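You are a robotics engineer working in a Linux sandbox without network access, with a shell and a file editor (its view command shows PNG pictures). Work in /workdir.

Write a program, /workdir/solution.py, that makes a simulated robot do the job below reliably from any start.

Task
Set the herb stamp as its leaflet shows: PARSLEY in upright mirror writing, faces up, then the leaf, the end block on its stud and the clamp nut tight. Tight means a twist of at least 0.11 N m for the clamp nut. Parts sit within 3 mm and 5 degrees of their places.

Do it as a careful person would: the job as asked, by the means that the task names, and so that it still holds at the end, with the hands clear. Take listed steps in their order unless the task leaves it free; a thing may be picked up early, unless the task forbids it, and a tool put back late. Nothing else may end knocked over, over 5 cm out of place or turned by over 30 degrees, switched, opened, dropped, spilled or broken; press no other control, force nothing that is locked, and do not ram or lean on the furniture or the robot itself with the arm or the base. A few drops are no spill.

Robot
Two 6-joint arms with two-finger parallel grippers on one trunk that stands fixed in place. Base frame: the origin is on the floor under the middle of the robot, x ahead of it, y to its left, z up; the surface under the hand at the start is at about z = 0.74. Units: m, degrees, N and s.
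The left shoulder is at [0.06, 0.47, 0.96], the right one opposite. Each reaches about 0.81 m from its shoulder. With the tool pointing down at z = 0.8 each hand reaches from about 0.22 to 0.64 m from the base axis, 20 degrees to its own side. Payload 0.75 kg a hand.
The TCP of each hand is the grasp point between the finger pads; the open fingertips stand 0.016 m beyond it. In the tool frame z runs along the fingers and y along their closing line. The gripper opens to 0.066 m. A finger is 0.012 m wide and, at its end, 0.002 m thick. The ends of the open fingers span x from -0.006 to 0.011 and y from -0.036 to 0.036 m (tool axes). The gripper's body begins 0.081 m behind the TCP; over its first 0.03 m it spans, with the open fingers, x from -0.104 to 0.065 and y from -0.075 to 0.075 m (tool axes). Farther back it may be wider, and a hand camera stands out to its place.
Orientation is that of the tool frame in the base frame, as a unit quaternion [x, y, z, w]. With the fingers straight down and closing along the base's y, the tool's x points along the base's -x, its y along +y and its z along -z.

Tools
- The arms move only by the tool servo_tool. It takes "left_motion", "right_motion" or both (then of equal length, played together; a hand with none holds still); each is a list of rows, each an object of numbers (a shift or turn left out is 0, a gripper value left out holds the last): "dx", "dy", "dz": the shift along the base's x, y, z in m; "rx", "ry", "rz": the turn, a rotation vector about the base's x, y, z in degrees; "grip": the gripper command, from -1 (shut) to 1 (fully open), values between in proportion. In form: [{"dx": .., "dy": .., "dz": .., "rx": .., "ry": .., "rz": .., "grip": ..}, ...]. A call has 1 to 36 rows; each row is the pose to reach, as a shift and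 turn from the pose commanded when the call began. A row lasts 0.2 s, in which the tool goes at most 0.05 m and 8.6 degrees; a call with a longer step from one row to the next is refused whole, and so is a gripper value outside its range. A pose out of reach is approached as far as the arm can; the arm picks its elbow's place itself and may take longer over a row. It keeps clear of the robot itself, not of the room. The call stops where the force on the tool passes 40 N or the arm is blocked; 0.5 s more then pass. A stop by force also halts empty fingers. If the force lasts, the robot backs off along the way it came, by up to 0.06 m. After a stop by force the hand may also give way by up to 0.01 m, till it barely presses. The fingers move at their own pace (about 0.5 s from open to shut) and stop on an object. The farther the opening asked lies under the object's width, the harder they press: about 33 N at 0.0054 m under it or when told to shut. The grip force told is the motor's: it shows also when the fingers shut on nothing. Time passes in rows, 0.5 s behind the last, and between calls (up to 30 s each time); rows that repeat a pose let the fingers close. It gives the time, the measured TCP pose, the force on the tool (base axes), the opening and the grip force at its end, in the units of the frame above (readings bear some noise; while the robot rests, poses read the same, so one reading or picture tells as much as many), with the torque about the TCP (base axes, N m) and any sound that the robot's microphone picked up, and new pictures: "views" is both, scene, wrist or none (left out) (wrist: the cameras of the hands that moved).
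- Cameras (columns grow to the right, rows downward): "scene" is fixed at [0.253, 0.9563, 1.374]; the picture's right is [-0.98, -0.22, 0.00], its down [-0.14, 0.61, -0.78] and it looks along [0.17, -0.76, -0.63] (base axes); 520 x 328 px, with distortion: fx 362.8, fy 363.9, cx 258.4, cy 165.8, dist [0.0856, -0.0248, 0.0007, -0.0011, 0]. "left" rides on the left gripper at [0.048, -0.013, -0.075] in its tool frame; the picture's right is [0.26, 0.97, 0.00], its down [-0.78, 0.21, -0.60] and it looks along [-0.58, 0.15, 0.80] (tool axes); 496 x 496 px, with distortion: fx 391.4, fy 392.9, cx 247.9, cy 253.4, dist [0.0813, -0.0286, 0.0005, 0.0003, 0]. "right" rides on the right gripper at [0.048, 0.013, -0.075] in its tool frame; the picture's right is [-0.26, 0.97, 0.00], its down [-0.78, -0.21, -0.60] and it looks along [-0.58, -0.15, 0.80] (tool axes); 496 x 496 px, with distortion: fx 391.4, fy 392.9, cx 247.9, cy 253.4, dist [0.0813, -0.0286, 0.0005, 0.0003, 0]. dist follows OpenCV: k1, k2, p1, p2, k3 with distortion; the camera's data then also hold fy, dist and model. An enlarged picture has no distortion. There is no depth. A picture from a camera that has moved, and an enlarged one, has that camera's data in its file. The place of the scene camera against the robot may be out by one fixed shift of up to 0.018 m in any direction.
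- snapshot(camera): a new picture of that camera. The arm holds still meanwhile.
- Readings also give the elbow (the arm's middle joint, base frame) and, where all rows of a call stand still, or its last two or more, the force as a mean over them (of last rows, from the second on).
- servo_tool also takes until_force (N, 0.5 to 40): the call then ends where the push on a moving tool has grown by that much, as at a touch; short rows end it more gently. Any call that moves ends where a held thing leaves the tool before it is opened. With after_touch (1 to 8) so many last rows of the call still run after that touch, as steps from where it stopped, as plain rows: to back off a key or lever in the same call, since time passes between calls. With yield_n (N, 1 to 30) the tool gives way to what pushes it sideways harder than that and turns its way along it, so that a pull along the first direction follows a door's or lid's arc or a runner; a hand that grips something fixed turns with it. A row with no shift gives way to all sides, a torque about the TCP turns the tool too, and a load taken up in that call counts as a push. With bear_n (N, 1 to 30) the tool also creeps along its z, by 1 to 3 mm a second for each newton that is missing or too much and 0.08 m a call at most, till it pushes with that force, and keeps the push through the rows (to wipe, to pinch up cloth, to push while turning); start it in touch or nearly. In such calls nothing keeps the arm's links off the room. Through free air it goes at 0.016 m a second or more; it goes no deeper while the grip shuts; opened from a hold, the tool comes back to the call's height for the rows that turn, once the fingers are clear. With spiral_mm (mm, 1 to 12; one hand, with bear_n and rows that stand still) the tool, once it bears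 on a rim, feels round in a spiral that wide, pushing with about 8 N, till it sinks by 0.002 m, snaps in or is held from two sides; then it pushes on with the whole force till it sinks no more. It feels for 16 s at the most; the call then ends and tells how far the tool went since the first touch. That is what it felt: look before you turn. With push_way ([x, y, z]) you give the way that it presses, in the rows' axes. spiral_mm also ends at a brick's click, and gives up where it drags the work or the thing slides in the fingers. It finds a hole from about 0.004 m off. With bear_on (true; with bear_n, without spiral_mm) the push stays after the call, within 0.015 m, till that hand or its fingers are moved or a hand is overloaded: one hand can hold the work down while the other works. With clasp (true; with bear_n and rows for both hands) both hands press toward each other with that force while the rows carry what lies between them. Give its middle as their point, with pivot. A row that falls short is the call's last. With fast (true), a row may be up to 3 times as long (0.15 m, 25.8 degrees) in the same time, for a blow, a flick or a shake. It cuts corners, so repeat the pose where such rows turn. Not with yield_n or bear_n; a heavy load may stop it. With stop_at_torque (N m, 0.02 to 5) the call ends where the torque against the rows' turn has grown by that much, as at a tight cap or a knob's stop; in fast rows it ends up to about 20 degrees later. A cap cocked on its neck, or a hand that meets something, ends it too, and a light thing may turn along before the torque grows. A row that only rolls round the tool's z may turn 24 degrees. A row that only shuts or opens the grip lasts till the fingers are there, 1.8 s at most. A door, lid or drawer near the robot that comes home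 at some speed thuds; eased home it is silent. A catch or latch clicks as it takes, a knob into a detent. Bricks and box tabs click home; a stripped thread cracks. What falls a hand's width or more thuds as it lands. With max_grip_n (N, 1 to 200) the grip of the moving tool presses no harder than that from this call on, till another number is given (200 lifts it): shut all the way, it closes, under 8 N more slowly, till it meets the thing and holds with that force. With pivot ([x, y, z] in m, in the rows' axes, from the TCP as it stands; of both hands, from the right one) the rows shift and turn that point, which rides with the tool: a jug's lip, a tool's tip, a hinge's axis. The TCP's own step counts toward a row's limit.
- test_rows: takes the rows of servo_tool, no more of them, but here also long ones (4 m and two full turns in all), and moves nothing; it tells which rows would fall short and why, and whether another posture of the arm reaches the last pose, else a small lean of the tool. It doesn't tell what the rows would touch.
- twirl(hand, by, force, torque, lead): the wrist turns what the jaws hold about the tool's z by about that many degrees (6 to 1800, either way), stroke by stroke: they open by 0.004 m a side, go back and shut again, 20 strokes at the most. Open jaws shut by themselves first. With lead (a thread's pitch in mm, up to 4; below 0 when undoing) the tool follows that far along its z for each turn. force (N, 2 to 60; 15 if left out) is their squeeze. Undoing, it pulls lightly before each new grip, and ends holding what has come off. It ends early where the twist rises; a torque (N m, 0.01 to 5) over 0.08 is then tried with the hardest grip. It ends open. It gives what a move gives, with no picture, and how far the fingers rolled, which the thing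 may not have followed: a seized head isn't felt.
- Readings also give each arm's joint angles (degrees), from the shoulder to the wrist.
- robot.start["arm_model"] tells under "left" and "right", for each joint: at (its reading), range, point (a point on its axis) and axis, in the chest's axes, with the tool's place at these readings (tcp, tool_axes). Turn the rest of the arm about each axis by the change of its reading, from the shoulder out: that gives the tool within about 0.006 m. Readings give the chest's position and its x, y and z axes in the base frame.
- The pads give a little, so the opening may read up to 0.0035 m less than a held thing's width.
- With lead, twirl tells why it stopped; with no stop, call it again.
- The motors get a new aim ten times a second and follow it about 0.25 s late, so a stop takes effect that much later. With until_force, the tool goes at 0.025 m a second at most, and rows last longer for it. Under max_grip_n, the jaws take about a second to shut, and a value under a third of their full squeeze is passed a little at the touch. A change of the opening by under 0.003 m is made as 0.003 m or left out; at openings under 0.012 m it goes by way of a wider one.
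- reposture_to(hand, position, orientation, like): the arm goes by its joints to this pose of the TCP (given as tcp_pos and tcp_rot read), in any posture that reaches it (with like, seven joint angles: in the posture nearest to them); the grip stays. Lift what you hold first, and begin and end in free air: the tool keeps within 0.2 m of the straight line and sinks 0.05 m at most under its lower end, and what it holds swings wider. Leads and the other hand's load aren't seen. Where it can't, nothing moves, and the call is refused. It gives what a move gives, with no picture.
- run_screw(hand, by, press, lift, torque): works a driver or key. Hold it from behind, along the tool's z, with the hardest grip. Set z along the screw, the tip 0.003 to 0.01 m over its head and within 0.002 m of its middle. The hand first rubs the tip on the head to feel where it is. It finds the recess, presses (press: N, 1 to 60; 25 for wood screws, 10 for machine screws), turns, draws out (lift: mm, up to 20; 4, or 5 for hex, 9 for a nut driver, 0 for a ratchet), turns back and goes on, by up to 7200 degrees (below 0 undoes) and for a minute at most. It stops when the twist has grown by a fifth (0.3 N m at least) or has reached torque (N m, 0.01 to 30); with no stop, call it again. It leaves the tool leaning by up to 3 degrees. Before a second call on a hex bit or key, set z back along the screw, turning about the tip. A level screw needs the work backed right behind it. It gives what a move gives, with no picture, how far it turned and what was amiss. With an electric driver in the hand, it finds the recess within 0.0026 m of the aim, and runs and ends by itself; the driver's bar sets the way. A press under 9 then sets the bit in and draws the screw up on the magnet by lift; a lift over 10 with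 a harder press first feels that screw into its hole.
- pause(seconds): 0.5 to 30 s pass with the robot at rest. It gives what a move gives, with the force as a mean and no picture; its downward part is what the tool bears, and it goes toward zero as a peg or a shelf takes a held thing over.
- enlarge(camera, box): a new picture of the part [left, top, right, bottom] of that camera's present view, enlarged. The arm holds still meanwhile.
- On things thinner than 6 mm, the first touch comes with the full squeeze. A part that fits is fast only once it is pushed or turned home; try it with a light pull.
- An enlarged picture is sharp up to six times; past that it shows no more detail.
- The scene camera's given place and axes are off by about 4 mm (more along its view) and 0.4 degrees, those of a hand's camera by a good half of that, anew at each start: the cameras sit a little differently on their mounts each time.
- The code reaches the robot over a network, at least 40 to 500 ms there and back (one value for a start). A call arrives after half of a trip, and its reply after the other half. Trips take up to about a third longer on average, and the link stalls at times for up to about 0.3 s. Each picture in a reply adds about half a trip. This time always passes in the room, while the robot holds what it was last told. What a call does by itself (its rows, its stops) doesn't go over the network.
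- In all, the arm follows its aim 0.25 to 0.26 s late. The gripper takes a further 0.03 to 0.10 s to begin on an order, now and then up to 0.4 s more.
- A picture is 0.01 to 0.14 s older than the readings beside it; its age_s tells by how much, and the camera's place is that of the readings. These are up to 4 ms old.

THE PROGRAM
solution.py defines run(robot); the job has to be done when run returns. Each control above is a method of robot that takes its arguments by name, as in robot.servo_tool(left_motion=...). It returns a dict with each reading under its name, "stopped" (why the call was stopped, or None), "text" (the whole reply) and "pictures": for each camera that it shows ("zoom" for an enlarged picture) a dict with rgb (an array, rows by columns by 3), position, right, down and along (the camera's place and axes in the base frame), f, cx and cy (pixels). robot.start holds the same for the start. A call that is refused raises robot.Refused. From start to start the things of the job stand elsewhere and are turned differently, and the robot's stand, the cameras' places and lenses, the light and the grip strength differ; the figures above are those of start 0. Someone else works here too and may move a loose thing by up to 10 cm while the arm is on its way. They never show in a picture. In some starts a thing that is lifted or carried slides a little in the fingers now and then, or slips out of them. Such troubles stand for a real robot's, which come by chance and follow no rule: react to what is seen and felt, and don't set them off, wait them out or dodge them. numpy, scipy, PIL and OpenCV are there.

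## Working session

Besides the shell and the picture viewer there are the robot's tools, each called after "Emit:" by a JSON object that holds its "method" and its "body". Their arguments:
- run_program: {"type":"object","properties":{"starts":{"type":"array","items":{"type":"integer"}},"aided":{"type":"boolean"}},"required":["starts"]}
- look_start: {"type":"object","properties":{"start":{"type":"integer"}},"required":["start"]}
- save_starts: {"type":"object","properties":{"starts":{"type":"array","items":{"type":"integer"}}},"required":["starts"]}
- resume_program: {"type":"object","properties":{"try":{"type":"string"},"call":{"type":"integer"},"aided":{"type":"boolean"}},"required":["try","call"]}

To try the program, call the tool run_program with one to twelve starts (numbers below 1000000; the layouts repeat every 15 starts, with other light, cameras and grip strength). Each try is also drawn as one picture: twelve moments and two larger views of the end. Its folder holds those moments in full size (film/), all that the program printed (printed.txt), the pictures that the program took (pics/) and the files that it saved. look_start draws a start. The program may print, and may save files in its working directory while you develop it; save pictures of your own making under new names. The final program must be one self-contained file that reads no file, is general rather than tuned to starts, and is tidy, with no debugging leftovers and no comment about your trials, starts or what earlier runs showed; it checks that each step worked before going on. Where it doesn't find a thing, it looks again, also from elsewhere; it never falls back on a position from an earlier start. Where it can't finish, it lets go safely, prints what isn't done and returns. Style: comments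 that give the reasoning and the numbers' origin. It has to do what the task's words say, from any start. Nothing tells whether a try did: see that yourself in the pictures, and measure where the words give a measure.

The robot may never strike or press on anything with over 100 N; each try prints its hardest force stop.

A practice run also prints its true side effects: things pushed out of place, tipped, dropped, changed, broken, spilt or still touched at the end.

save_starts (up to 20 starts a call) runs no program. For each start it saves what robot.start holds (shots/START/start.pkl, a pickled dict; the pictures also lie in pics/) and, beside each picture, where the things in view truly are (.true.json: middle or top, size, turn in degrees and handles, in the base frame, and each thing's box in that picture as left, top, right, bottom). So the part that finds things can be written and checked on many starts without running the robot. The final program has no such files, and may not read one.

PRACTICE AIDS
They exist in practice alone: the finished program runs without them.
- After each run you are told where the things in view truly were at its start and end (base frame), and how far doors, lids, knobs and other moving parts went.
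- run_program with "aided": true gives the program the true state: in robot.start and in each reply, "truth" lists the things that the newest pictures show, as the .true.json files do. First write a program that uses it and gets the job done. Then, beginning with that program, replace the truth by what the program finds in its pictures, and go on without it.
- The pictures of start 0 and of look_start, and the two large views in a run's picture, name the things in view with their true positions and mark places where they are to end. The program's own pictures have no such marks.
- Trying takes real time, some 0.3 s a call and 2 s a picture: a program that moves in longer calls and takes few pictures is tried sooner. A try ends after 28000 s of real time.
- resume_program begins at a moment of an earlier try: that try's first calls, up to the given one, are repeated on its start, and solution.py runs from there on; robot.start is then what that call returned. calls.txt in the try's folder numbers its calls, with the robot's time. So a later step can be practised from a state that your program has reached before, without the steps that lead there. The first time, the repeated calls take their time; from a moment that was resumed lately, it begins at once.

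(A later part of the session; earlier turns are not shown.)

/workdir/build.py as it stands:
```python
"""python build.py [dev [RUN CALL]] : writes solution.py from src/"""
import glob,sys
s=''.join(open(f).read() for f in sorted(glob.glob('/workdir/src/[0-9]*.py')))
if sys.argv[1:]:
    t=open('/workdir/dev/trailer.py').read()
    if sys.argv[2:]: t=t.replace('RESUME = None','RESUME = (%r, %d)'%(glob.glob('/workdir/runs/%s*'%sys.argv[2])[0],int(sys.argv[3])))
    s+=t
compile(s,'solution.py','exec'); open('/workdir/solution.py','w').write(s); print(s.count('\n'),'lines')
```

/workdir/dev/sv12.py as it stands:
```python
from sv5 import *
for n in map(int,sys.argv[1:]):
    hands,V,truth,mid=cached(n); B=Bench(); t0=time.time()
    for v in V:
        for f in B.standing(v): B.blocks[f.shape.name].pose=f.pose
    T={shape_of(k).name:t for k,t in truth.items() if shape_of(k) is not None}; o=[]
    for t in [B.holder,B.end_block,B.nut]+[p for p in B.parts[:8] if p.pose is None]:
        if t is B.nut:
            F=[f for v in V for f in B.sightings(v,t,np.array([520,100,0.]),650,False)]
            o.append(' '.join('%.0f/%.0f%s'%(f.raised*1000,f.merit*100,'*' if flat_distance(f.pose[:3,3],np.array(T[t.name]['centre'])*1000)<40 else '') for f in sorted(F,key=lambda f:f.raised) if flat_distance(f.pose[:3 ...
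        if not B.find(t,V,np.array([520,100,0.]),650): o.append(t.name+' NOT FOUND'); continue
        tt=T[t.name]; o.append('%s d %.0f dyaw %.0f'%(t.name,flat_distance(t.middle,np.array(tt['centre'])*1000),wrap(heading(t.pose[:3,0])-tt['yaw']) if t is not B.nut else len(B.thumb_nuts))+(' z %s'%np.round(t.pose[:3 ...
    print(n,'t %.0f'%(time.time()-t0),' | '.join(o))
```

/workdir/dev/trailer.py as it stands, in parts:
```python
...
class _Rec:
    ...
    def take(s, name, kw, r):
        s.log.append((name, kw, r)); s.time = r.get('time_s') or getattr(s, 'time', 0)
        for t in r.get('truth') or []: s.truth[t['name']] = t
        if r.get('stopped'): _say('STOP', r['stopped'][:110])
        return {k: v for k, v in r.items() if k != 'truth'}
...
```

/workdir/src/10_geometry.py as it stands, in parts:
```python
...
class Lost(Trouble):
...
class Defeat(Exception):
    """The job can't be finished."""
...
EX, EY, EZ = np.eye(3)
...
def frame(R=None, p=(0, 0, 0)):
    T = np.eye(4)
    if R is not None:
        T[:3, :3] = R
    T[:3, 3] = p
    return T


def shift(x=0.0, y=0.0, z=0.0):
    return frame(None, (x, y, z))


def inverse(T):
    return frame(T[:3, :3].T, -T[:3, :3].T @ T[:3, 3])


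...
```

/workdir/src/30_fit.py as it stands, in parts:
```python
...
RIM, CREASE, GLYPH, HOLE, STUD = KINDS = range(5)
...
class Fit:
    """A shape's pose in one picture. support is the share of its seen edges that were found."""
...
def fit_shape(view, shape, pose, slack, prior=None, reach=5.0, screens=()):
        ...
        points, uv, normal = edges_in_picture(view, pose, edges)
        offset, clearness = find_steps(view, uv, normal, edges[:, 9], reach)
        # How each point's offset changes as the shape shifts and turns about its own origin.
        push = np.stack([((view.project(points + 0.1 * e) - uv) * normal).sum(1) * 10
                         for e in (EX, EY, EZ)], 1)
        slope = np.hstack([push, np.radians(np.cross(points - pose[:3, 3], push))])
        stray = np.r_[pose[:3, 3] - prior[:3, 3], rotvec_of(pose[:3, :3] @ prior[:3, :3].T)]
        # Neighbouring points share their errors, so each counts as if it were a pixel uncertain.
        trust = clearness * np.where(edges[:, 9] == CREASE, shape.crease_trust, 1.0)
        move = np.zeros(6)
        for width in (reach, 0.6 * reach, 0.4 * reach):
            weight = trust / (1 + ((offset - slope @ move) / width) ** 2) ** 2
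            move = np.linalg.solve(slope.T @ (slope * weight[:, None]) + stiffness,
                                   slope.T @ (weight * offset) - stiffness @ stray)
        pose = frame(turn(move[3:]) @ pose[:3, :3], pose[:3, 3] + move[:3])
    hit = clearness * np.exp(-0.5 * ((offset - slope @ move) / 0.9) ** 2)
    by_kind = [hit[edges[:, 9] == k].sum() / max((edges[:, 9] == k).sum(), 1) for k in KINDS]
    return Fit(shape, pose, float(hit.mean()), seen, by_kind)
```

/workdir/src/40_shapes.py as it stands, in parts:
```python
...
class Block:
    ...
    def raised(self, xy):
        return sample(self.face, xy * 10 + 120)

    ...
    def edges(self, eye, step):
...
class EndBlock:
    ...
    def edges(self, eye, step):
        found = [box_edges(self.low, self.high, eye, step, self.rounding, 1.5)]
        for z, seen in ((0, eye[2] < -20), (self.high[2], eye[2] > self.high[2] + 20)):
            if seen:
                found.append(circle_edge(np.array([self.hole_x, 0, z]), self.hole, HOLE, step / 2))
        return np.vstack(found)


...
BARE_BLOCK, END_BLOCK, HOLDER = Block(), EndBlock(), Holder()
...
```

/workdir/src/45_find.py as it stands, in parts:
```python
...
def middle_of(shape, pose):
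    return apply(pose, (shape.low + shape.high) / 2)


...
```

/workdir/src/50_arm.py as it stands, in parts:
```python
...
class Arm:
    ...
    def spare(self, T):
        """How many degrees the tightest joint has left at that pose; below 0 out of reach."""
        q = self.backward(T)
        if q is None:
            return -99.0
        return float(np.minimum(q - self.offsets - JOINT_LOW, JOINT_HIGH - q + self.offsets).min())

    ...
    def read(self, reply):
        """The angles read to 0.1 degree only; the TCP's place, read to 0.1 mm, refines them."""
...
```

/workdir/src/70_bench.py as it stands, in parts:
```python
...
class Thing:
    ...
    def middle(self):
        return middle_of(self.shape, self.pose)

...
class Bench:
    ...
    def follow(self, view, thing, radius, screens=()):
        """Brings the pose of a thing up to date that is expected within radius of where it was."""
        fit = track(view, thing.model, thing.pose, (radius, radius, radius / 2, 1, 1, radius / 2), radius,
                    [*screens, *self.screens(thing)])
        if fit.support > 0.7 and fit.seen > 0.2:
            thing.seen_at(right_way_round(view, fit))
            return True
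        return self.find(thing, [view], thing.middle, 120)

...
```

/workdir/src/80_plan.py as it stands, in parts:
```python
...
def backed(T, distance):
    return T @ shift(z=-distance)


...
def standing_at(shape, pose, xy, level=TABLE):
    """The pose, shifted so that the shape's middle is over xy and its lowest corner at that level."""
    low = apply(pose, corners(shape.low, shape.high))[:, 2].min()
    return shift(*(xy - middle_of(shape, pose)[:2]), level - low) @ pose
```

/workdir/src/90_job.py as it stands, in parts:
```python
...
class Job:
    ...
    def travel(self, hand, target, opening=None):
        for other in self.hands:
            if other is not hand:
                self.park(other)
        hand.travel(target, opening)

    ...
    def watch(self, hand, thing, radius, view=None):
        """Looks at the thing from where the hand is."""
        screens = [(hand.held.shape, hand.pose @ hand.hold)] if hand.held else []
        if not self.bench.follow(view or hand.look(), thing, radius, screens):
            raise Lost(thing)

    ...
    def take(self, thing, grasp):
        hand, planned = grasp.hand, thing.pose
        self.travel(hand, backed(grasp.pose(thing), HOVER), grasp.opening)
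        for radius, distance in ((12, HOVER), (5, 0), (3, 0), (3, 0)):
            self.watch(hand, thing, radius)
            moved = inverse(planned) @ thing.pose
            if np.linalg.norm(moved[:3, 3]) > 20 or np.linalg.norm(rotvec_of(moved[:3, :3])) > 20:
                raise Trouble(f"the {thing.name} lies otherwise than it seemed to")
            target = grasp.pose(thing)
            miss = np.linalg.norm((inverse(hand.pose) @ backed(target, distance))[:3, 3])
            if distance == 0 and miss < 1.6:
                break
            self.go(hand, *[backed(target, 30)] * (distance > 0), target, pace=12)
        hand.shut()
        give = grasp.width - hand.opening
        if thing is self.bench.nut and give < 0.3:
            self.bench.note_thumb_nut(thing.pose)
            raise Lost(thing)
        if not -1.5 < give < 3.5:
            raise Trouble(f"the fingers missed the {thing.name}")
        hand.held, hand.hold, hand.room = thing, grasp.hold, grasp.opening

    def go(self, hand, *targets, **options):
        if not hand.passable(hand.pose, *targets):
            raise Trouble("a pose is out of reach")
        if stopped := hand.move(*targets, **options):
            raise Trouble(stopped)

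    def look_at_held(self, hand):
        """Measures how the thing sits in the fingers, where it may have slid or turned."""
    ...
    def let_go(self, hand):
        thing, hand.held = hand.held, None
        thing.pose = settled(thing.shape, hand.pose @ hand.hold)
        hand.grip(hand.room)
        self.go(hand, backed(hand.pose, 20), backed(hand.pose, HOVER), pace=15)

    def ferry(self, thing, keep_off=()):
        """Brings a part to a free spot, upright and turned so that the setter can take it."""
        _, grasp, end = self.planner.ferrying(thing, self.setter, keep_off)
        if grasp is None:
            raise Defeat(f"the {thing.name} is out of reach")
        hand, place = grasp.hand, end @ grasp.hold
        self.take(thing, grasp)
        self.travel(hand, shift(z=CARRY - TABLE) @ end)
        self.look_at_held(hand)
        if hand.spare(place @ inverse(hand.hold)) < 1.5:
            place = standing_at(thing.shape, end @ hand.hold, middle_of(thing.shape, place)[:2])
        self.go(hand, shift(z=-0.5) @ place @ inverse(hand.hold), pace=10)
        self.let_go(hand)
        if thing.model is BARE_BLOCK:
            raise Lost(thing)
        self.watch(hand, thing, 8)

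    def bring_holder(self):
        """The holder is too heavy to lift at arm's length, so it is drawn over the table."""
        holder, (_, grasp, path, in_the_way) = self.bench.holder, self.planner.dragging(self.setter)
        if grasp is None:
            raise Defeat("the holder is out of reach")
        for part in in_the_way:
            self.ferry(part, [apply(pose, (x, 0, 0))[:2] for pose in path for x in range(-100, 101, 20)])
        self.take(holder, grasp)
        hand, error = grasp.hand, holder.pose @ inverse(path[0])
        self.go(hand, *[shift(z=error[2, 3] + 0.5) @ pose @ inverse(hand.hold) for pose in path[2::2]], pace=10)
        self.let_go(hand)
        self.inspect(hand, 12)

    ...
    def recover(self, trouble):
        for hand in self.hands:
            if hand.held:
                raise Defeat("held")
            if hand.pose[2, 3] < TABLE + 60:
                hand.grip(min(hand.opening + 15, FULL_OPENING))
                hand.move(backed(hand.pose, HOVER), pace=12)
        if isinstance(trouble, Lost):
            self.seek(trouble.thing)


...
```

View /workdir/tmp/m.png

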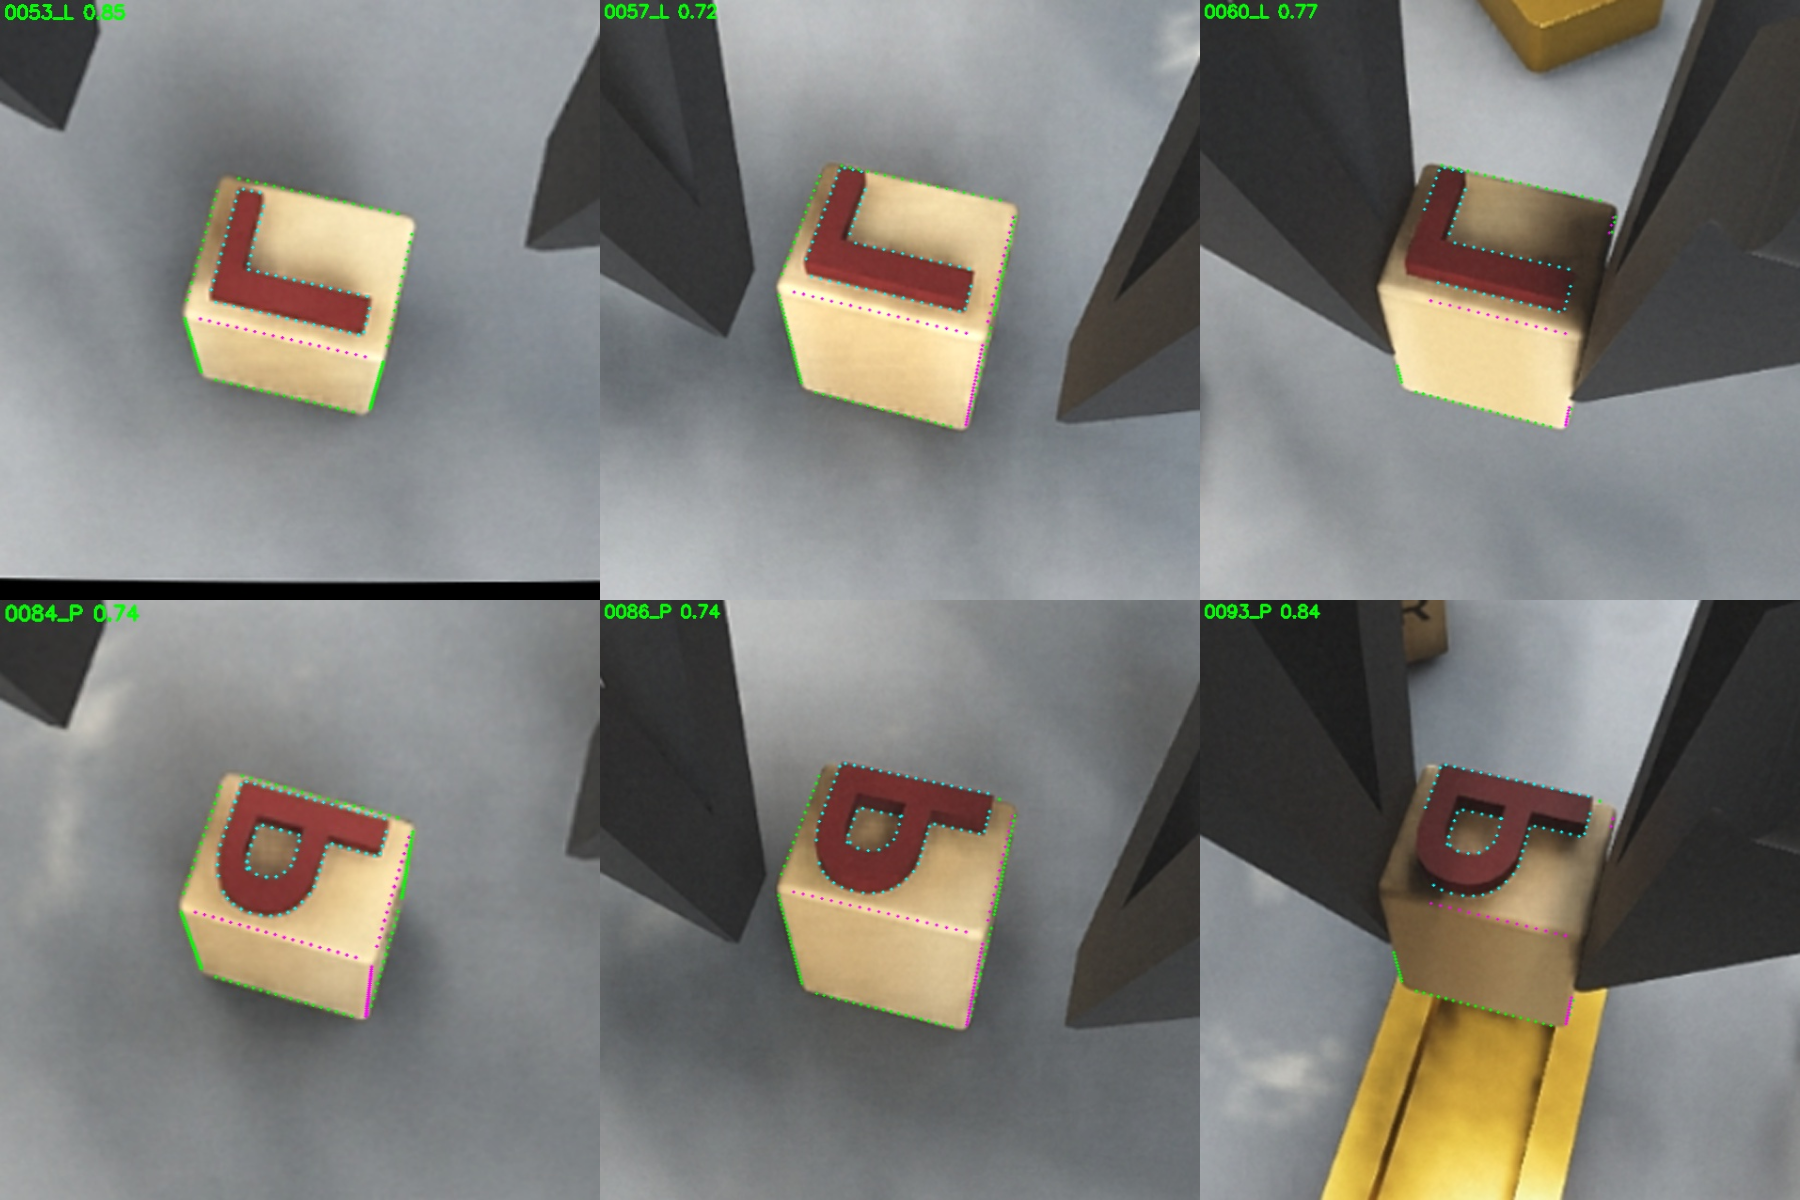

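```bash
cd /workdir; cat > dev/ed.py <<'E'
import os; os.chdir('/workdir')
import glob
def P(n): return glob.glob('/workdir/src/%s*.py'%n)[0]
def sub(n,a,b,count=1):
    s=open(P(n)).read(); assert a in s,(n,a); open(P(n),'w').write(s.replace(a,b,count))
def cut(n,a,b,new=''):
    s=open(P(n)).read(); i=s.index(a); j=s.index(b,i+1) if b else len(s); open(P(n),'w').write(s[:i]+new+s[j:])
E
cd dev; python - <<'E'
from ed import *
sub(30,'''        trust = clearness * np.where(edges[:, 9] == CREASE, shape.crease_trust, 1.0)
''','''        worth = np.where(edges[:, 9] == CREASE, shape.crease_trust, 1.0)
''')
sub(30,'weight = trust / (1 +','weight = worth * clearness / (1 +')
sub(30,'Fit(shape, pose, float(hit.mean()), seen, by_kind)','Fit(shape, pose, np.average(hit, weights=worth), seen, by_kind)')
sub(70,'if fit.support > 0.7 and fit.seen > 0.2:','if fit.support > 0.68 and fit.seen > 0.08:')
sub(90,'''            miss = np.linalg.norm((inverse(hand.pose) @ backed(target, distance))[:3, 3])
            if distance == 0 and miss < 1.6:
''','''            miss = np.abs((inverse(hand.pose) @ target)[:3, 3])
            if (miss < (6 if thing.shape is HOLDER else 1.6, 2.5, 2.0)).all():
''')
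sub(90,'''        hand.held, hand.hold, hand.room = thing, grasp.hold, grasp.opening
''','''        hand.held, hand.hold, hand.room = thing, inverse(hand.pose) @ thing.pose, grasp.opening
        # The fingers have turned the thing square and pushed it into the middle.
        hand.hold = frame(grasp.hold[:3, :3], hand.hold[:3, 3] * (1, 0, 1) + grasp.hold[:3, 3] * EY)
''')
cut(90,'''        hand, place = grasp.hand, end @ grasp.hold
''','''    def bring_holder''','''        self.take(thing, grasp)
        self.put_down(grasp.hand, end @ grasp.hold)

    def put_down(self, hand, place):
        thing = hand.held
        self.travel(hand, hand.raised(place @ inverse(hand.hold)))
        planned = place @ inverse(hand.hold)
        self.look_at_held(hand)
        if hand.spare(place @ inverse(hand.hold)) < 1.5:
            place = standing_at(thing.shape, planned @ hand.hold, middle_of(thing.shape, place)[:2])
        self.go(hand, shift(z=-0.5) @ place @ inverse(hand.hold), pace=10)
        self.let_go(hand)
        if thing.model is BARE_BLOCK:
            raise Lost(thing)
        self.watch(hand, thing, 8)

''')
sub(90,'''                raise Defeat("held")
''','''                self.put_down(hand, hand.held.pose)
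''')
E
cd ..; python build.py dev; cd dev; (OMP_NUM_THREADS=1 python sv12.py 105 106 107 108 109 110 > ../tmp/o1.txt 2>&1 &) 
```

```text
1914 lines
```

Emit:
{"method": "run_program", "body": {"starts": [8], "aided": true}}

```text
start 8: the program ran to its end; ended at 888 s after 303 calls; force stops 49, the hardest at 63 N; side effects: none; picture: runs/017_start8/film.png
truly, at the start (base frame, m): stamp holder middle [0.327, -0.011, 0.758], turned 83.0 degrees; letter e block middle [0.471, 0.503, 0.755], turned 5.0 degrees; letter s block middle [0.47, 0.116, 0.755], turned -27.0 degrees; letter a block middle [0.532, 0.475, 0.755], turned -34.0 degrees; letter p block middle [0.56, 0.181, 0.755], turned -139.0 degrees; leaf block middle [0.712, 0.416, 0.755], turned 39.0 degrees; letter y block middle [0.506, 0.198, 0.755], turned 45.0 degrees; letter r block middle [0.309, 0.264, 0.755], turned -154.0 degrees; letter l block middle [0.38, 0.167, 0.755], turned 44.0 degrees; end block middle [0.495, -0.078, 0.748], turned -115.0 degrees; clamp nut middle [0.437, 0.023, 0.746], turned -15.0 degrees; thumb nut middle [0.444, -0.22, 0.747], turned -90.0 degrees; letter t block middle [0.539, 0.329, 0.763], turned -90.0 degrees; letter f block middle [0.487, 0.413, 0.763], turned -90.0 degrees; letter board middle [0.539, 0.35, 0.746], turned -90.0 degrees; letter v block middle [0.591, 0.287, 0.763], turned -90.0 degrees
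truly, at the end (base frame, m): stamp holder middle [0.333, 0.027, 0.758], turned 47.0 degrees; letter e block middle [0.331, 0.026, 0.763], turned 47.0 degrees; letter s block middle [0.355, 0.052, 0.763], turned 47.0 degrees; letter a block middle [0.379, 0.077, 0.763], turned 47.0 degrees; letter p block middle [0.39, 0.089, 0.763], turned 47.0 degrees; leaf block middle [0.304, 0.002, 0.765], turned 47.0 degrees; letter y block middle [0.318, 0.012, 0.763], turned 48.0 degrees; letter r block middle [0.367, 0.064, 0.763], turned 47.0 degrees; letter l block middle [0.344, 0.039, 0.763], turned 47.0 degrees; end block middle [0.495, -0.078, 0.748], turned -115.0 degrees; clamp nut middle [0.437, 0.023, 0.746], turned -15.0 degrees; bridge bar middle [0.439, -0.355, 0.746], turned -87.0 degrees; thumb nut middle [0.514, -0.21, 0.747], turned -90.0 degrees; thumb nut middle [0.444, -0.22, 0.747], turned -90.0 degrees; press screw middle [0.619, -0.21, 0.776], turned -90.0 degrees; screw holder middle [0.619, -0.21, 0.757], turned -90.0 degrees
one
stopped in row 4 (right hand): the force on the tool passed its limit at 53 N (the readings are from after the stop); the commanded pose is now the measured one
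stopped in row 4 (right hand): the force on the tool passed its limit at 53 N (the readings are from after the stop); the commanded pose is now the measured one
stopped in row 4 (right hand): the force on the tool passed its limit at 50 N (the readings are from after the stop); the commanded pose is now the measured one
stopped in row 4 (right hand): the force on the tool passed its limit at 50 N (the readings are from after the stop); the commanded pose is now the measured one
stopped in row 4 (right hand): the force on the tool passed its limit at 61 N (the readings are from after the stop); the commanded pose is now the measured one
stopped in row 4 (right hand): the force on the tool passed its limit at 55 N (the readings are from after the stop); the commanded pose is now the measured one
stopped in row 4 (right hand): the force on the tool passed its limit at 60 N (the readings are from after the stop); the commanded pose is now the measured one
stopped in row 4 (right hand): the force on the tool passed its limit at 49 N (the readings are from after the stop); the commanded pose is now the measured one
stopped in row 4 (right hand): the force on the tool passed its limit at 51 N (the readings are from after the stop); the commanded pose is now the measured one
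stopped in row 4 (right hand): the force on the tool passed its limit at 58 N (the readings are from after the stop); the commanded pose is now the measured one
stopped in row 4 (right hand): the force on the tool passed its limit at 56 N (the readings are from after the stop); the commanded pose is now the measured one
stopped in row 4 (right hand): the force on the tool passed its limit at 54 N (the readings are from after the stop); the commanded pose is now the measured one
Traceback (most recent call last):
  File "solution.py", line 1909, in run
    try: _run(rec)
         ~~~~^^^^^
  File "solution.py", line 1824, in run
    job.park(hand)
    ~~~~~~~~^^^^^^
  File "solution.py", line 1544, in park
    hand.travel(place)
    ~~~~~~~~~~~^^^^^^^
  File "solution.py", line 947, in travel
    raise Trouble(stopped)
<run_path>.Trouble: stopped in row 4 (right hand): the force on the tool passed its limit at 48 N (the readings are from after the stop); the commanded pose is now the measured one

calls 304 sim 887 real 403 cpu 162
```

```bash
cd /workdir; cat tmp/o1.txt; grep -nE 'set_part|rel |feel_in|PRINT|STOP|ferry|inspect' runs/017_start8/trace.txt | cut -d: -f2- | cut -c1-190 | head -120
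```

```text
105 t 34 holder d 4 dyaw 1 | end block d 5 dyaw 1 | 26/73 34/70 | clamp nut d 2 dyaw 0
106 t 33 holder d 4 dyaw 0 | end block d 3 dyaw -1 | -5/74 28/72 51/73 56/78 61/72 85/77 | clamp nut d 5 dyaw 0
107 t 27 holder d 3 dyaw -1 | end block d 4 dyaw -1 | 25/80 30/78 34/74 36/73 41/72 | clamp nut d 2 dyaw 0
108 t 27 holder d 3 dyaw 0 | end block d 3 dyaw 1 | 28/74 43/78 59/88 | clamp nut d 5 dyaw 0
109 t 21 holder d 12 dyaw -1 | end block d 8 dyaw -0 | 51/69 55/69 61/73 69/79 | clamp nut d 9 dyaw 0
110 t 50 holder d 18 dyaw 0 | end block d 12 dyaw 1 | 10/73 27/68 53/73 57/72 62/82 80/80 | clamp nut d 8 dyaw 0 | L d 16 dyaw -120 z [-0.8 -0.6 -0. ]
  42  inspect left 12
  44   PRINT 
  44 set_part P grasp(left w22 lean0 skew0 along0 cost18)
  55   rel [78.1 -1.3 21.7|-0.3 -0.0 0.2]
  56   rel [78.3 -0.8 19.6|-0.2 -0.1 0.1]
  57   rel [79.3 0.2 18.7|0.1 -0.0 -0.1]
  58   rel [79.7 -0.6 10.1|-0.3 -0.1 -0.2]
  61  inspect left 5 P
  63   PRINT P [-1.  -0.2 -0.2] 0.4 0.82
  63   PRINT 
  63 set_part A grasp(left w22 lean0 skew0 along0 cost0)
  74   rel [61.2 -0.6 19.3|-0.1 0.0 -0.1]
  75   rel [61.6 0.2 17.9|0.1 -0.2 -0.1]
  76   rel [60.8 -1.0 14.3|-0.2 0.0 0.1]
  76  feel_in left
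  77   STOP stopped in row 3 (left hand): it sank and bears again, or is held from two sides; the commanded pose is now th
  80  inspect left 5 A
  82   PRINT P [-0.6 -0.2 -0.1] 0.7 0.79
  82   PRINT A [-1.3 -0.2 -0.2] 1.4 0.72
  82   PRINT 
  82 set_part R grasp(left w22 lean0 skew0 along0 cost0)
  93   rel [43.9 -0.3 19.5|-0.1 -0.1 0.0]
  94   rel [43.9 0.2 9.2|0.0 -0.1 0.0]
  97  inspect left 5 R
  99   PRINT P [-0.7 -0.2 -0.1] 0.4 0.87
  99   PRINT A [-0.8 -0.1 -0.1] 0.9 0.68
  99   PRINT R [-0.4 -0.2 -0.2] 0.5 0.79
  99   PRINT 
  99 set_part S grasp(left w22 lean0 skew0 along0 cost0)
 109   rel [28.8 0.8 19.5|0.3 -0.2 0.4]
 110   rel [27.5 1.0 18.6|0.3 -0.1 0.1]
 111   rel [27.4 -1.0 18.5|-0.2 0.1 -0.3]
 112   rel [26.8 1.0 17.2|0.3 0.1 -0.1]
 113   rel [27.4 0.3 17.4|0.1 -0.0 0.1]
 114   rel [26.9 -0.8 14.4|-0.2 0.2 0.3]
 114  feel_in left
 118  inspect left 5 S
 120   PRINT P [-0.2 -0.2 -0.1] -0.9 0.82
 120   PRINT A [-0.1 -0.1 -0.1] 0.6 0.69
 120   PRINT R [ 0.1 -0.2 -0.1] -0.1 0.8
 120   PRINT S [-7.9 -0.3 -0.2] -0.9 0.74
 120   PRINT 
 120 set_part L grasp(left w22 lean0 skew0 along0 cost0)
 129   rel [10.2 -2.7 18.7|-0.0 -0.2 -0.1]
 130   rel [9.7 -0.8 17.6|0.2 0.1 0.2]
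 131   rel [10.1 -0.8 17.9|-0.4 0.1 0.0]
 132   rel [10.5 1.7 18.2|0.3 0.0 -0.2]
 133   rel [10.9 0.9 18.2|0.2 -0.0 0.2]
 135   rel [9.9 0.6 8.0|0.2 0.1 -0.1]
 138  inspect left 5 L
 140   PRINT P [-0.8 -0.3 -0.1] -0.1 0.84
 140   PRINT A [-0.8 -0.1 -0.1] 0.6 0.67
 140   PRINT R [-0.5 -0.2 -0.1] -0.1 0.81
 140   PRINT S [-0.4  0.1 -0.1] 0.3 0.82
 140   PRINT L [-0.4 -0.3  0.1] 0.1 0.75
 140   PRINT 
 140 set_part E grasp(left w22 lean0 skew0 along0 cost0)
 156   rel [-11.0 1.8 18.6|1.9 1.3 0.5]
 157   rel [-9.5 0.2 19.1|0.5 0.5 0.0]
 158   rel [-9.1 0.7 8.7|0.3 0.5 0.1]
 161  inspect left 5 E
 163   PRINT P [-1.1 -0.2 -0.1] 0.3 0.78
 163   PRINT A [-1.2  0.  -0.1] 0.8 0.62
 163   PRINT R [-0.7 -0.2 -0.1] -0.0 0.77
 163   PRINT S [-0.6  0.  -0.1] -0.4 0.77
 163   PRINT L [-0.5  0.1 -0. ] 0.2 0.82
 163   PRINT E [-1.4  0.4 -0.1] 0.6 0.76
 163   PRINT 
 163 set_part Y grasp(left w22 lean0 skew0 along0 cost0)
 174   rel [-23.7 -4.1 20.4|-0.2 0.0 0.1]
 175   rel [-24.4 -0.1 17.8|0.2 -0.1 0.1]
 176   rel [-26.8 -0.4 14.2|-0.1 0.6 0.1]
 176  feel_in left
 180  inspect left 5 Y
 182   PRINT P [-1.  -0.3 -0.1] 0.2 0.84
 182   PRINT A [-1.  -0.  -0.1] 0.6 0.61
 182   PRINT R [-0.6 -0.2 -0.1] -0.1 0.79
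 182   PRINT S [-0.5 -0.  -0.1] 0.3 0.79
 182   PRINT L [-0.4  0.1 -0.1] 0.0 0.84
 182   PRINT E [-0.7  0.5 -0.1] -0.2 0.83
 182   PRINT Y [-4.3  0.5 -0.2] -0.4 0.79
 182   PRINT 
 182 ferry leaf
 187 PRINT the leaf is not where it was
 189   PRINT Looking for the leaf
 194 ferry leaf
 212 set_part leaf grasp(left w22 lean0 skew0 along0 cost0)
 222 PRINT the fingers missed the leaf
 224 set_part leaf grasp(left w22 lean0 skew0 along0 cost0)
 238   rel [-52.9 -6.6 17.5|1.3 2.1 0.9]
 239   rel [-51.3 -7.9 21.2|0.2 2.0 0.7]
 240   rel [-50.9 -6.8 24.0|0.2 2.0 0.6]
 241   rel [-50.3 -9.0 23.7|-0.5 1.9 0.3]
 242   rel [-49.0 -8.4 27.0|-0.4 1.6 0.6]
 244   rel [-48.5 -10.7 15.9|-1.1 1.5 0.2]
 244  feel_in left
 248  inspect left 5 leaf
 250   PRINT P [-0.3 -0.3 -0.1] 0.3 0.85
 250   PRINT A [-0.2 -0.1 -0.1] 0.7 0.68
 250   PRINT R [ 0.  -0.3 -0.1] 0.3 0.79
 250   PRINT S [ 0.1 -0.1 -0.1] -0.1 0.87
 250   PRINT L [ 0.2 -0.  -0.1] -0.2 0.9
 250   PRINT E [-0.3  0.5 -0. ] -0.1 0.86
 250   PRINT Y [-3.2  0.4 -0. ] 0.4 0.92
 250   PRINT leaf [-2.8 -2.5 -0. ] 0.7 0.25
 250   PRINT 
 250 ferry end block
 254    STOP stopped in row 3 (right hand): the force on the tool passed its limit at 50 N (the readings are from after the
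 254 PRINT stopped in row 3 (right hand): the force on the tool passed its limit at 50 N (the readings are from after the stop); the commanded pose is now the measured one
 254 ferry end block
 255    STOP stopped in row 3 (right hand): the force on the tool passed its limit at 46 N (the readings are from after the
 255 PRINT stopped in row 3 (right hand): the force on the tool passed its limit at 46 N (the readings are from after the stop); the commanded pose is now the measured one
 255 ferry end block
 256    STOP stopped in row 3 (right hand): the force on the tool passed its limit at 61 N (the readings are from after the
 256 PRINT stopped in row 3 (right hand): the force on the tool passed its limit at 61 N (the readings are from after the stop); the commanded pose is now the measured one
 256 ferry end block
 257    STOP stopped in row 3 (right hand): the force on the tool passed its limit at 47 N (the readings are from after the
 257 PRINT stopped in row 3 (right hand): the force on the tool passed its limit at 47 N (the readings are from after the stop); the commanded pose is now the measured one
 257 ferry end block
 258    STOP stopped in row 3 (right hand): the force on the tool passed its limit at 58 N (the readings are from after the
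```

```bash
cd /workdir; cat > dev/tr.sh <<'E'
#!/bin/bash
# tr.sh RUN from to
d=$(ls -d /workdir/runs/$1* | head -1); [ $1 = re ] && d=/workdir/tmp/re
awk -v a=$2 -v b=$3 '$1>=a && $1<=b' $d/trace.txt | cut -c1-${4:-170}
E
chmod +x dev/tr.sh; dev/tr.sh 017 51 61;  dev/tr.sh 017 106 119; dev/tr.sh 017 171 180
```

```text
  52   move l [390.6 85.1 820.1|y47.2 l0.0] off [-1.3  1.3 -1.3] F [-1.3  1.8 -0.3] w20.8
  53   track P sup 0.82 seen 0.56 d [-0.5 -0.1 -1.7|-0.3 0.1 -0.1] -> [387.9 84.7 791.6|0.3 -0.0 46.7]
  53   hold [-2.2 -0.1 -27.5|-0.3 0.1 -0.1] w20.8 at [387.9 84.7 791.6|0.3 -0.0 46.7] true [384  85 804] y47 t1
  53   track holder sup 0.96 seen 0.17 d [0.0 0.0 0.2|-0.2 0.1 0.1] -> [336.1 26.2 742.5|-0.2 0.1 47.3]
  53   seen holder [336.1  26.3 750.5] y47.3 true [333  27 758] y47 t0
  53  line_up left [78.5 0.0 19.0|0.0 0.0 0.0]
  54    move l [390.8 85.5 789.0|y47.3 l0.3] off [ 0.4 -0.8  2.5] F [-1.3  1.  -0.8] w20.8
  55    track P sup 0.81 seen 0.57 d [-0.0 -0.0 0.1|-0.1 -0.1 -0.1] -> [389.8 83.0 764.2|-0.3 -0.0 47.3]
  55    hold [-2.2 -0.1 -27.3|-0.4 0.0 -0.1] w20.8 at [389.8 83.0 764.2|-0.3 -0.0 47.3] true [386  83 777] y48 t0
  55    track holder sup 0.98 seen 0.14 d [0.0 0.4 -0.0|-0.3 -0.0 -0.1] -> [335.7 26.6 742.5|-0.3 -0.0 47.1]
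  55    seen holder [335.7  26.6 750.5] y47.1 true [333  27 758] y47 t0
  55   rel [78.1 -1.3 21.7|-0.3 -0.0 0.2]
  56   move l [390.6 85.7 787.9|y47.3 l0.4] off [ 0.3 -0.6  1.6] F [-1.3  1.2 -0.7] w20.8
  56   rel [78.3 -0.8 19.6|-0.2 -0.1 0.1]
  57   move l [390.6 85.7 787.9|y47.3 l0.4] off [0.4 0.7 0.7] F [-1.2  0.8  0.3] w20.8
  57   rel [79.3 0.2 18.7|0.1 -0.0 -0.1]
  58   move l [390.6 85.7 778.9|y47.3 l0.4] off [1.1 0.6 1.1] F [0.3 1.  1.7] w20.8
  58   rel [79.7 -0.6 10.1|-0.3 -0.1 -0.2]
  59   move l [396.1 91.6 777.9|y47.3 l0.4] off [-0.7 -1.4  1.8] F [-1.  -0.2  1. ] w20.8
  59  let_go left
  60    grip 40.00 w39.8 f0 [396.2 89.9 778.9|y46.9 l0.1]
  61    move l [396.1 90.0 833.9|y46.9 l0.1] off [ 0.9 -1.1 -2.4] F [ 2.1 -1.3 -0.1] w39.8
  61  inspect left 5 P
 106   move l [357.8 48.7 823.3|y47.1 l0.0] off [ 0.5 -2.3 -0.8] F [ 1.8 -2.6 -0.1] w20.8
 107   track S sup 0.82 seen 0.60 d [1.1 -0.1 0.1|-0.5 -0.2 -0.2] -> [357.2 45.1 793.9|-0.5 0.2 46.5]
 107   hold [-1.5 -0.1 -28.6|-0.5 -0.2 -0.2] w20.8 at [357.2 45.1 793.9|-0.5 0.2 46.5] true [354  45 807] y47 t0
 107   track holder sup 0.97 seen 0.19 d [-0.7 0.4 0.0|-0.2 0.0 0.0] -> [336.5 26.5 742.6|-0.2 0.0 47.1]
 107   seen holder [336.5  26.5 750.6] y47.1 true [333  27 758] y47 t0
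 107  line_up left [27.5 0.0 19.0|0.0 0.0 0.0]
 108    move l [356.4 47.7 790.2|y47.3 l0.5] off [0.1 1.3 0.5] F [-1.4  0.9 -0.2] w20.8
 109    track S sup 0.79 seen 0.60 d [-0.0 -0.0 0.1|0.0 -0.0 -0.0] -> [355.2 47.9 762.3|0.3 -0.2 47.5]
 109    hold [-1.6 -0.1 -28.5|-0.5 -0.2 -0.2] w20.8 at [355.2 47.9 762.3|0.3 -0.2 47.5] true [352  48 775] y48 t1
 109    track holder sup 0.98 seen 0.18 d [-0.3 -0.0 0.2|-0.2 -0.1 -0.1] -> [336.3 26.2 742.7|-0.2 -0.1 47.1]
 109    seen holder [336.2  26.2 750.7] y47.1 true [333  27 758] y47 t0
 109   rel [28.8 0.8 19.5|0.3 -0.2 0.4]
 110   move l [356.2 47.5 789.3|y47.3 l0.5] off [-0.6  0.5  0.6] F [-1.1  2.   0.4] w20.8
 110   rel [27.5 1.0 18.6|0.3 -0.1 0.1]
 111   move l [356.2 47.5 789.3|y47.3 l0.5] off [ 0.6 -0.7  0.5] F [ 0.7 -0.6  0.4] w20.8
 111   rel [27.4 -1.0 18.5|-0.2 0.1 -0.3]
 112   move l [356.2 47.5 789.3|y47.3 l0.5] off [-1.1  0.1 -0.8] F [ 0.4 -0.2 -0.6] w20.8
 112   rel [26.8 1.0 17.2|0.3 0.1 -0.1]
 113   move l [356.2 47.5 789.3|y47.3 l0.5] off [-0.3  0.1 -0.6] F [ 0.2 -0.5 -0.4] w20.8
 113   rel [27.4 0.3 17.4|0.1 -0.0 0.1]
 114   move l [356.2 47.5 780.3|y47.3 l0.5] off [ 0.2 -0.8  5.4] F [-2.3  2.7  9.1] w20.8
 114   rel [26.9 -0.8 14.4|-0.2 0.2 0.3]
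 114  feel_in left
 116   move l [361.6 53.3 779.3|y47.3 l0.5] off [-6.7 -5.8 -0.4] F [-3.4  5.1 11.4] w20.8
 116  let_go left
 117    grip 40.00 w39.0 f0 [353.2 48.6 775.2|y47.0 l1.2]
 118    move l [354.3 48.2 830.2|y47.0 l1.2] off [-13.8  -1.7 -11.4] F [-0.7  0.7 -0.8] w39.8
 118  inspect left 5 S
 119    move l [298.8 -14.0 847.7|y47.1 l0.0] off [-2.6 -3.2 -1.2] F [ 0.5 -1.  -0.6] w65.8
 171   move l [321.9 10.1 824.7|y47.4 l0.0] off [-2.5 -6.9  0. ] F [ 1.2 -2.5 -1.1] w20.8
 172   track Y sup 0.82 seen 0.57 d [0.3 0.0 -0.1|-0.3 0.3 0.2] -> [318.2 2.4 794.8|-0.0 1.2 47.5]
 172   hold [-1.1 0.0 -30.0|-0.3 0.3 0.2] w20.8 at [318.2 2.4 794.8|-0.0 1.2 47.5] true [315   2 808] y48 t1
 172   track holder sup 0.98 seen 0.26 d [-0.7 0.7 -0.1|-0.2 0.0 -0.0] -> [335.9 26.4 742.7|-0.2 0.0 47.4]
 172   seen holder [335.9  26.4 750.7] y47.4 true [333  27 758] y47 t0
 172  line_up left [-23.5 0.0 19.0|0.0 0.0 0.0]
 173    move l [320.7 9.6 791.7|y47.2 l0.5] off [ 3.1 -2.4  1.1] F [ 0.3  0.6 -1.2] w20.8
 174    track Y sup 0.81 seen 0.58 d [-0.1 0.1 0.4|0.3 -0.2 0.1] -> [323.0 6.3 763.3|-0.2 0.0 47.5]
 174    hold [-1.2 0.1 -29.6|-0.0 0.2 0.2] w20.8 at [323.0 6.3 763.3|-0.2 0.0 47.5] true [319   6 776] y47 t0
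 174    track holder sup 0.96 seen 0.28 d [0.2 -0.1 0.3|-0.2 0.1 0.0] -> [336.1 26.5 742.9|-0.2 0.1 47.4]
 174    seen holder [336.1  26.5 750.9] y47.4 true [333  27 758] y47 t0
 174   rel [-23.7 -4.1 20.4|-0.2 0.0 0.1]
 175   move l [321.0 9.9 790.6|y47.2 l0.2] off [-0.5 -0.8 -0.2] F [ 0.3  2.1 -0.4] w20.8
 175   rel [-24.4 -0.1 17.8|0.2 -0.1 0.1]
 176   move l [321.0 9.9 781.6|y47.2 l0.2] off [-1.8 -2.4  5.2] F [-1.3  2.1  6.8] w20.8
 176   rel [-26.8 -0.4 14.2|-0.1 0.6 0.1]
 176  feel_in left
 178   move l [326.4 15.8 780.6|y47.2 l0.2] off [-4.6 -3.5 -0.6] F [-2.3 -1.8  5.3] w20.8
 178  let_go left
 179    grip 40.00 w39.8 f0 [322.0 12.5 780.0|y46.5 l0.3]
 180    move l [321.8 12.5 835.0|y46.5 l0.3] off [-2.9  7.9 -8.4] F [ 1.6 -1.6 -0.1] w39.8
 180  inspect left 5 Y
```

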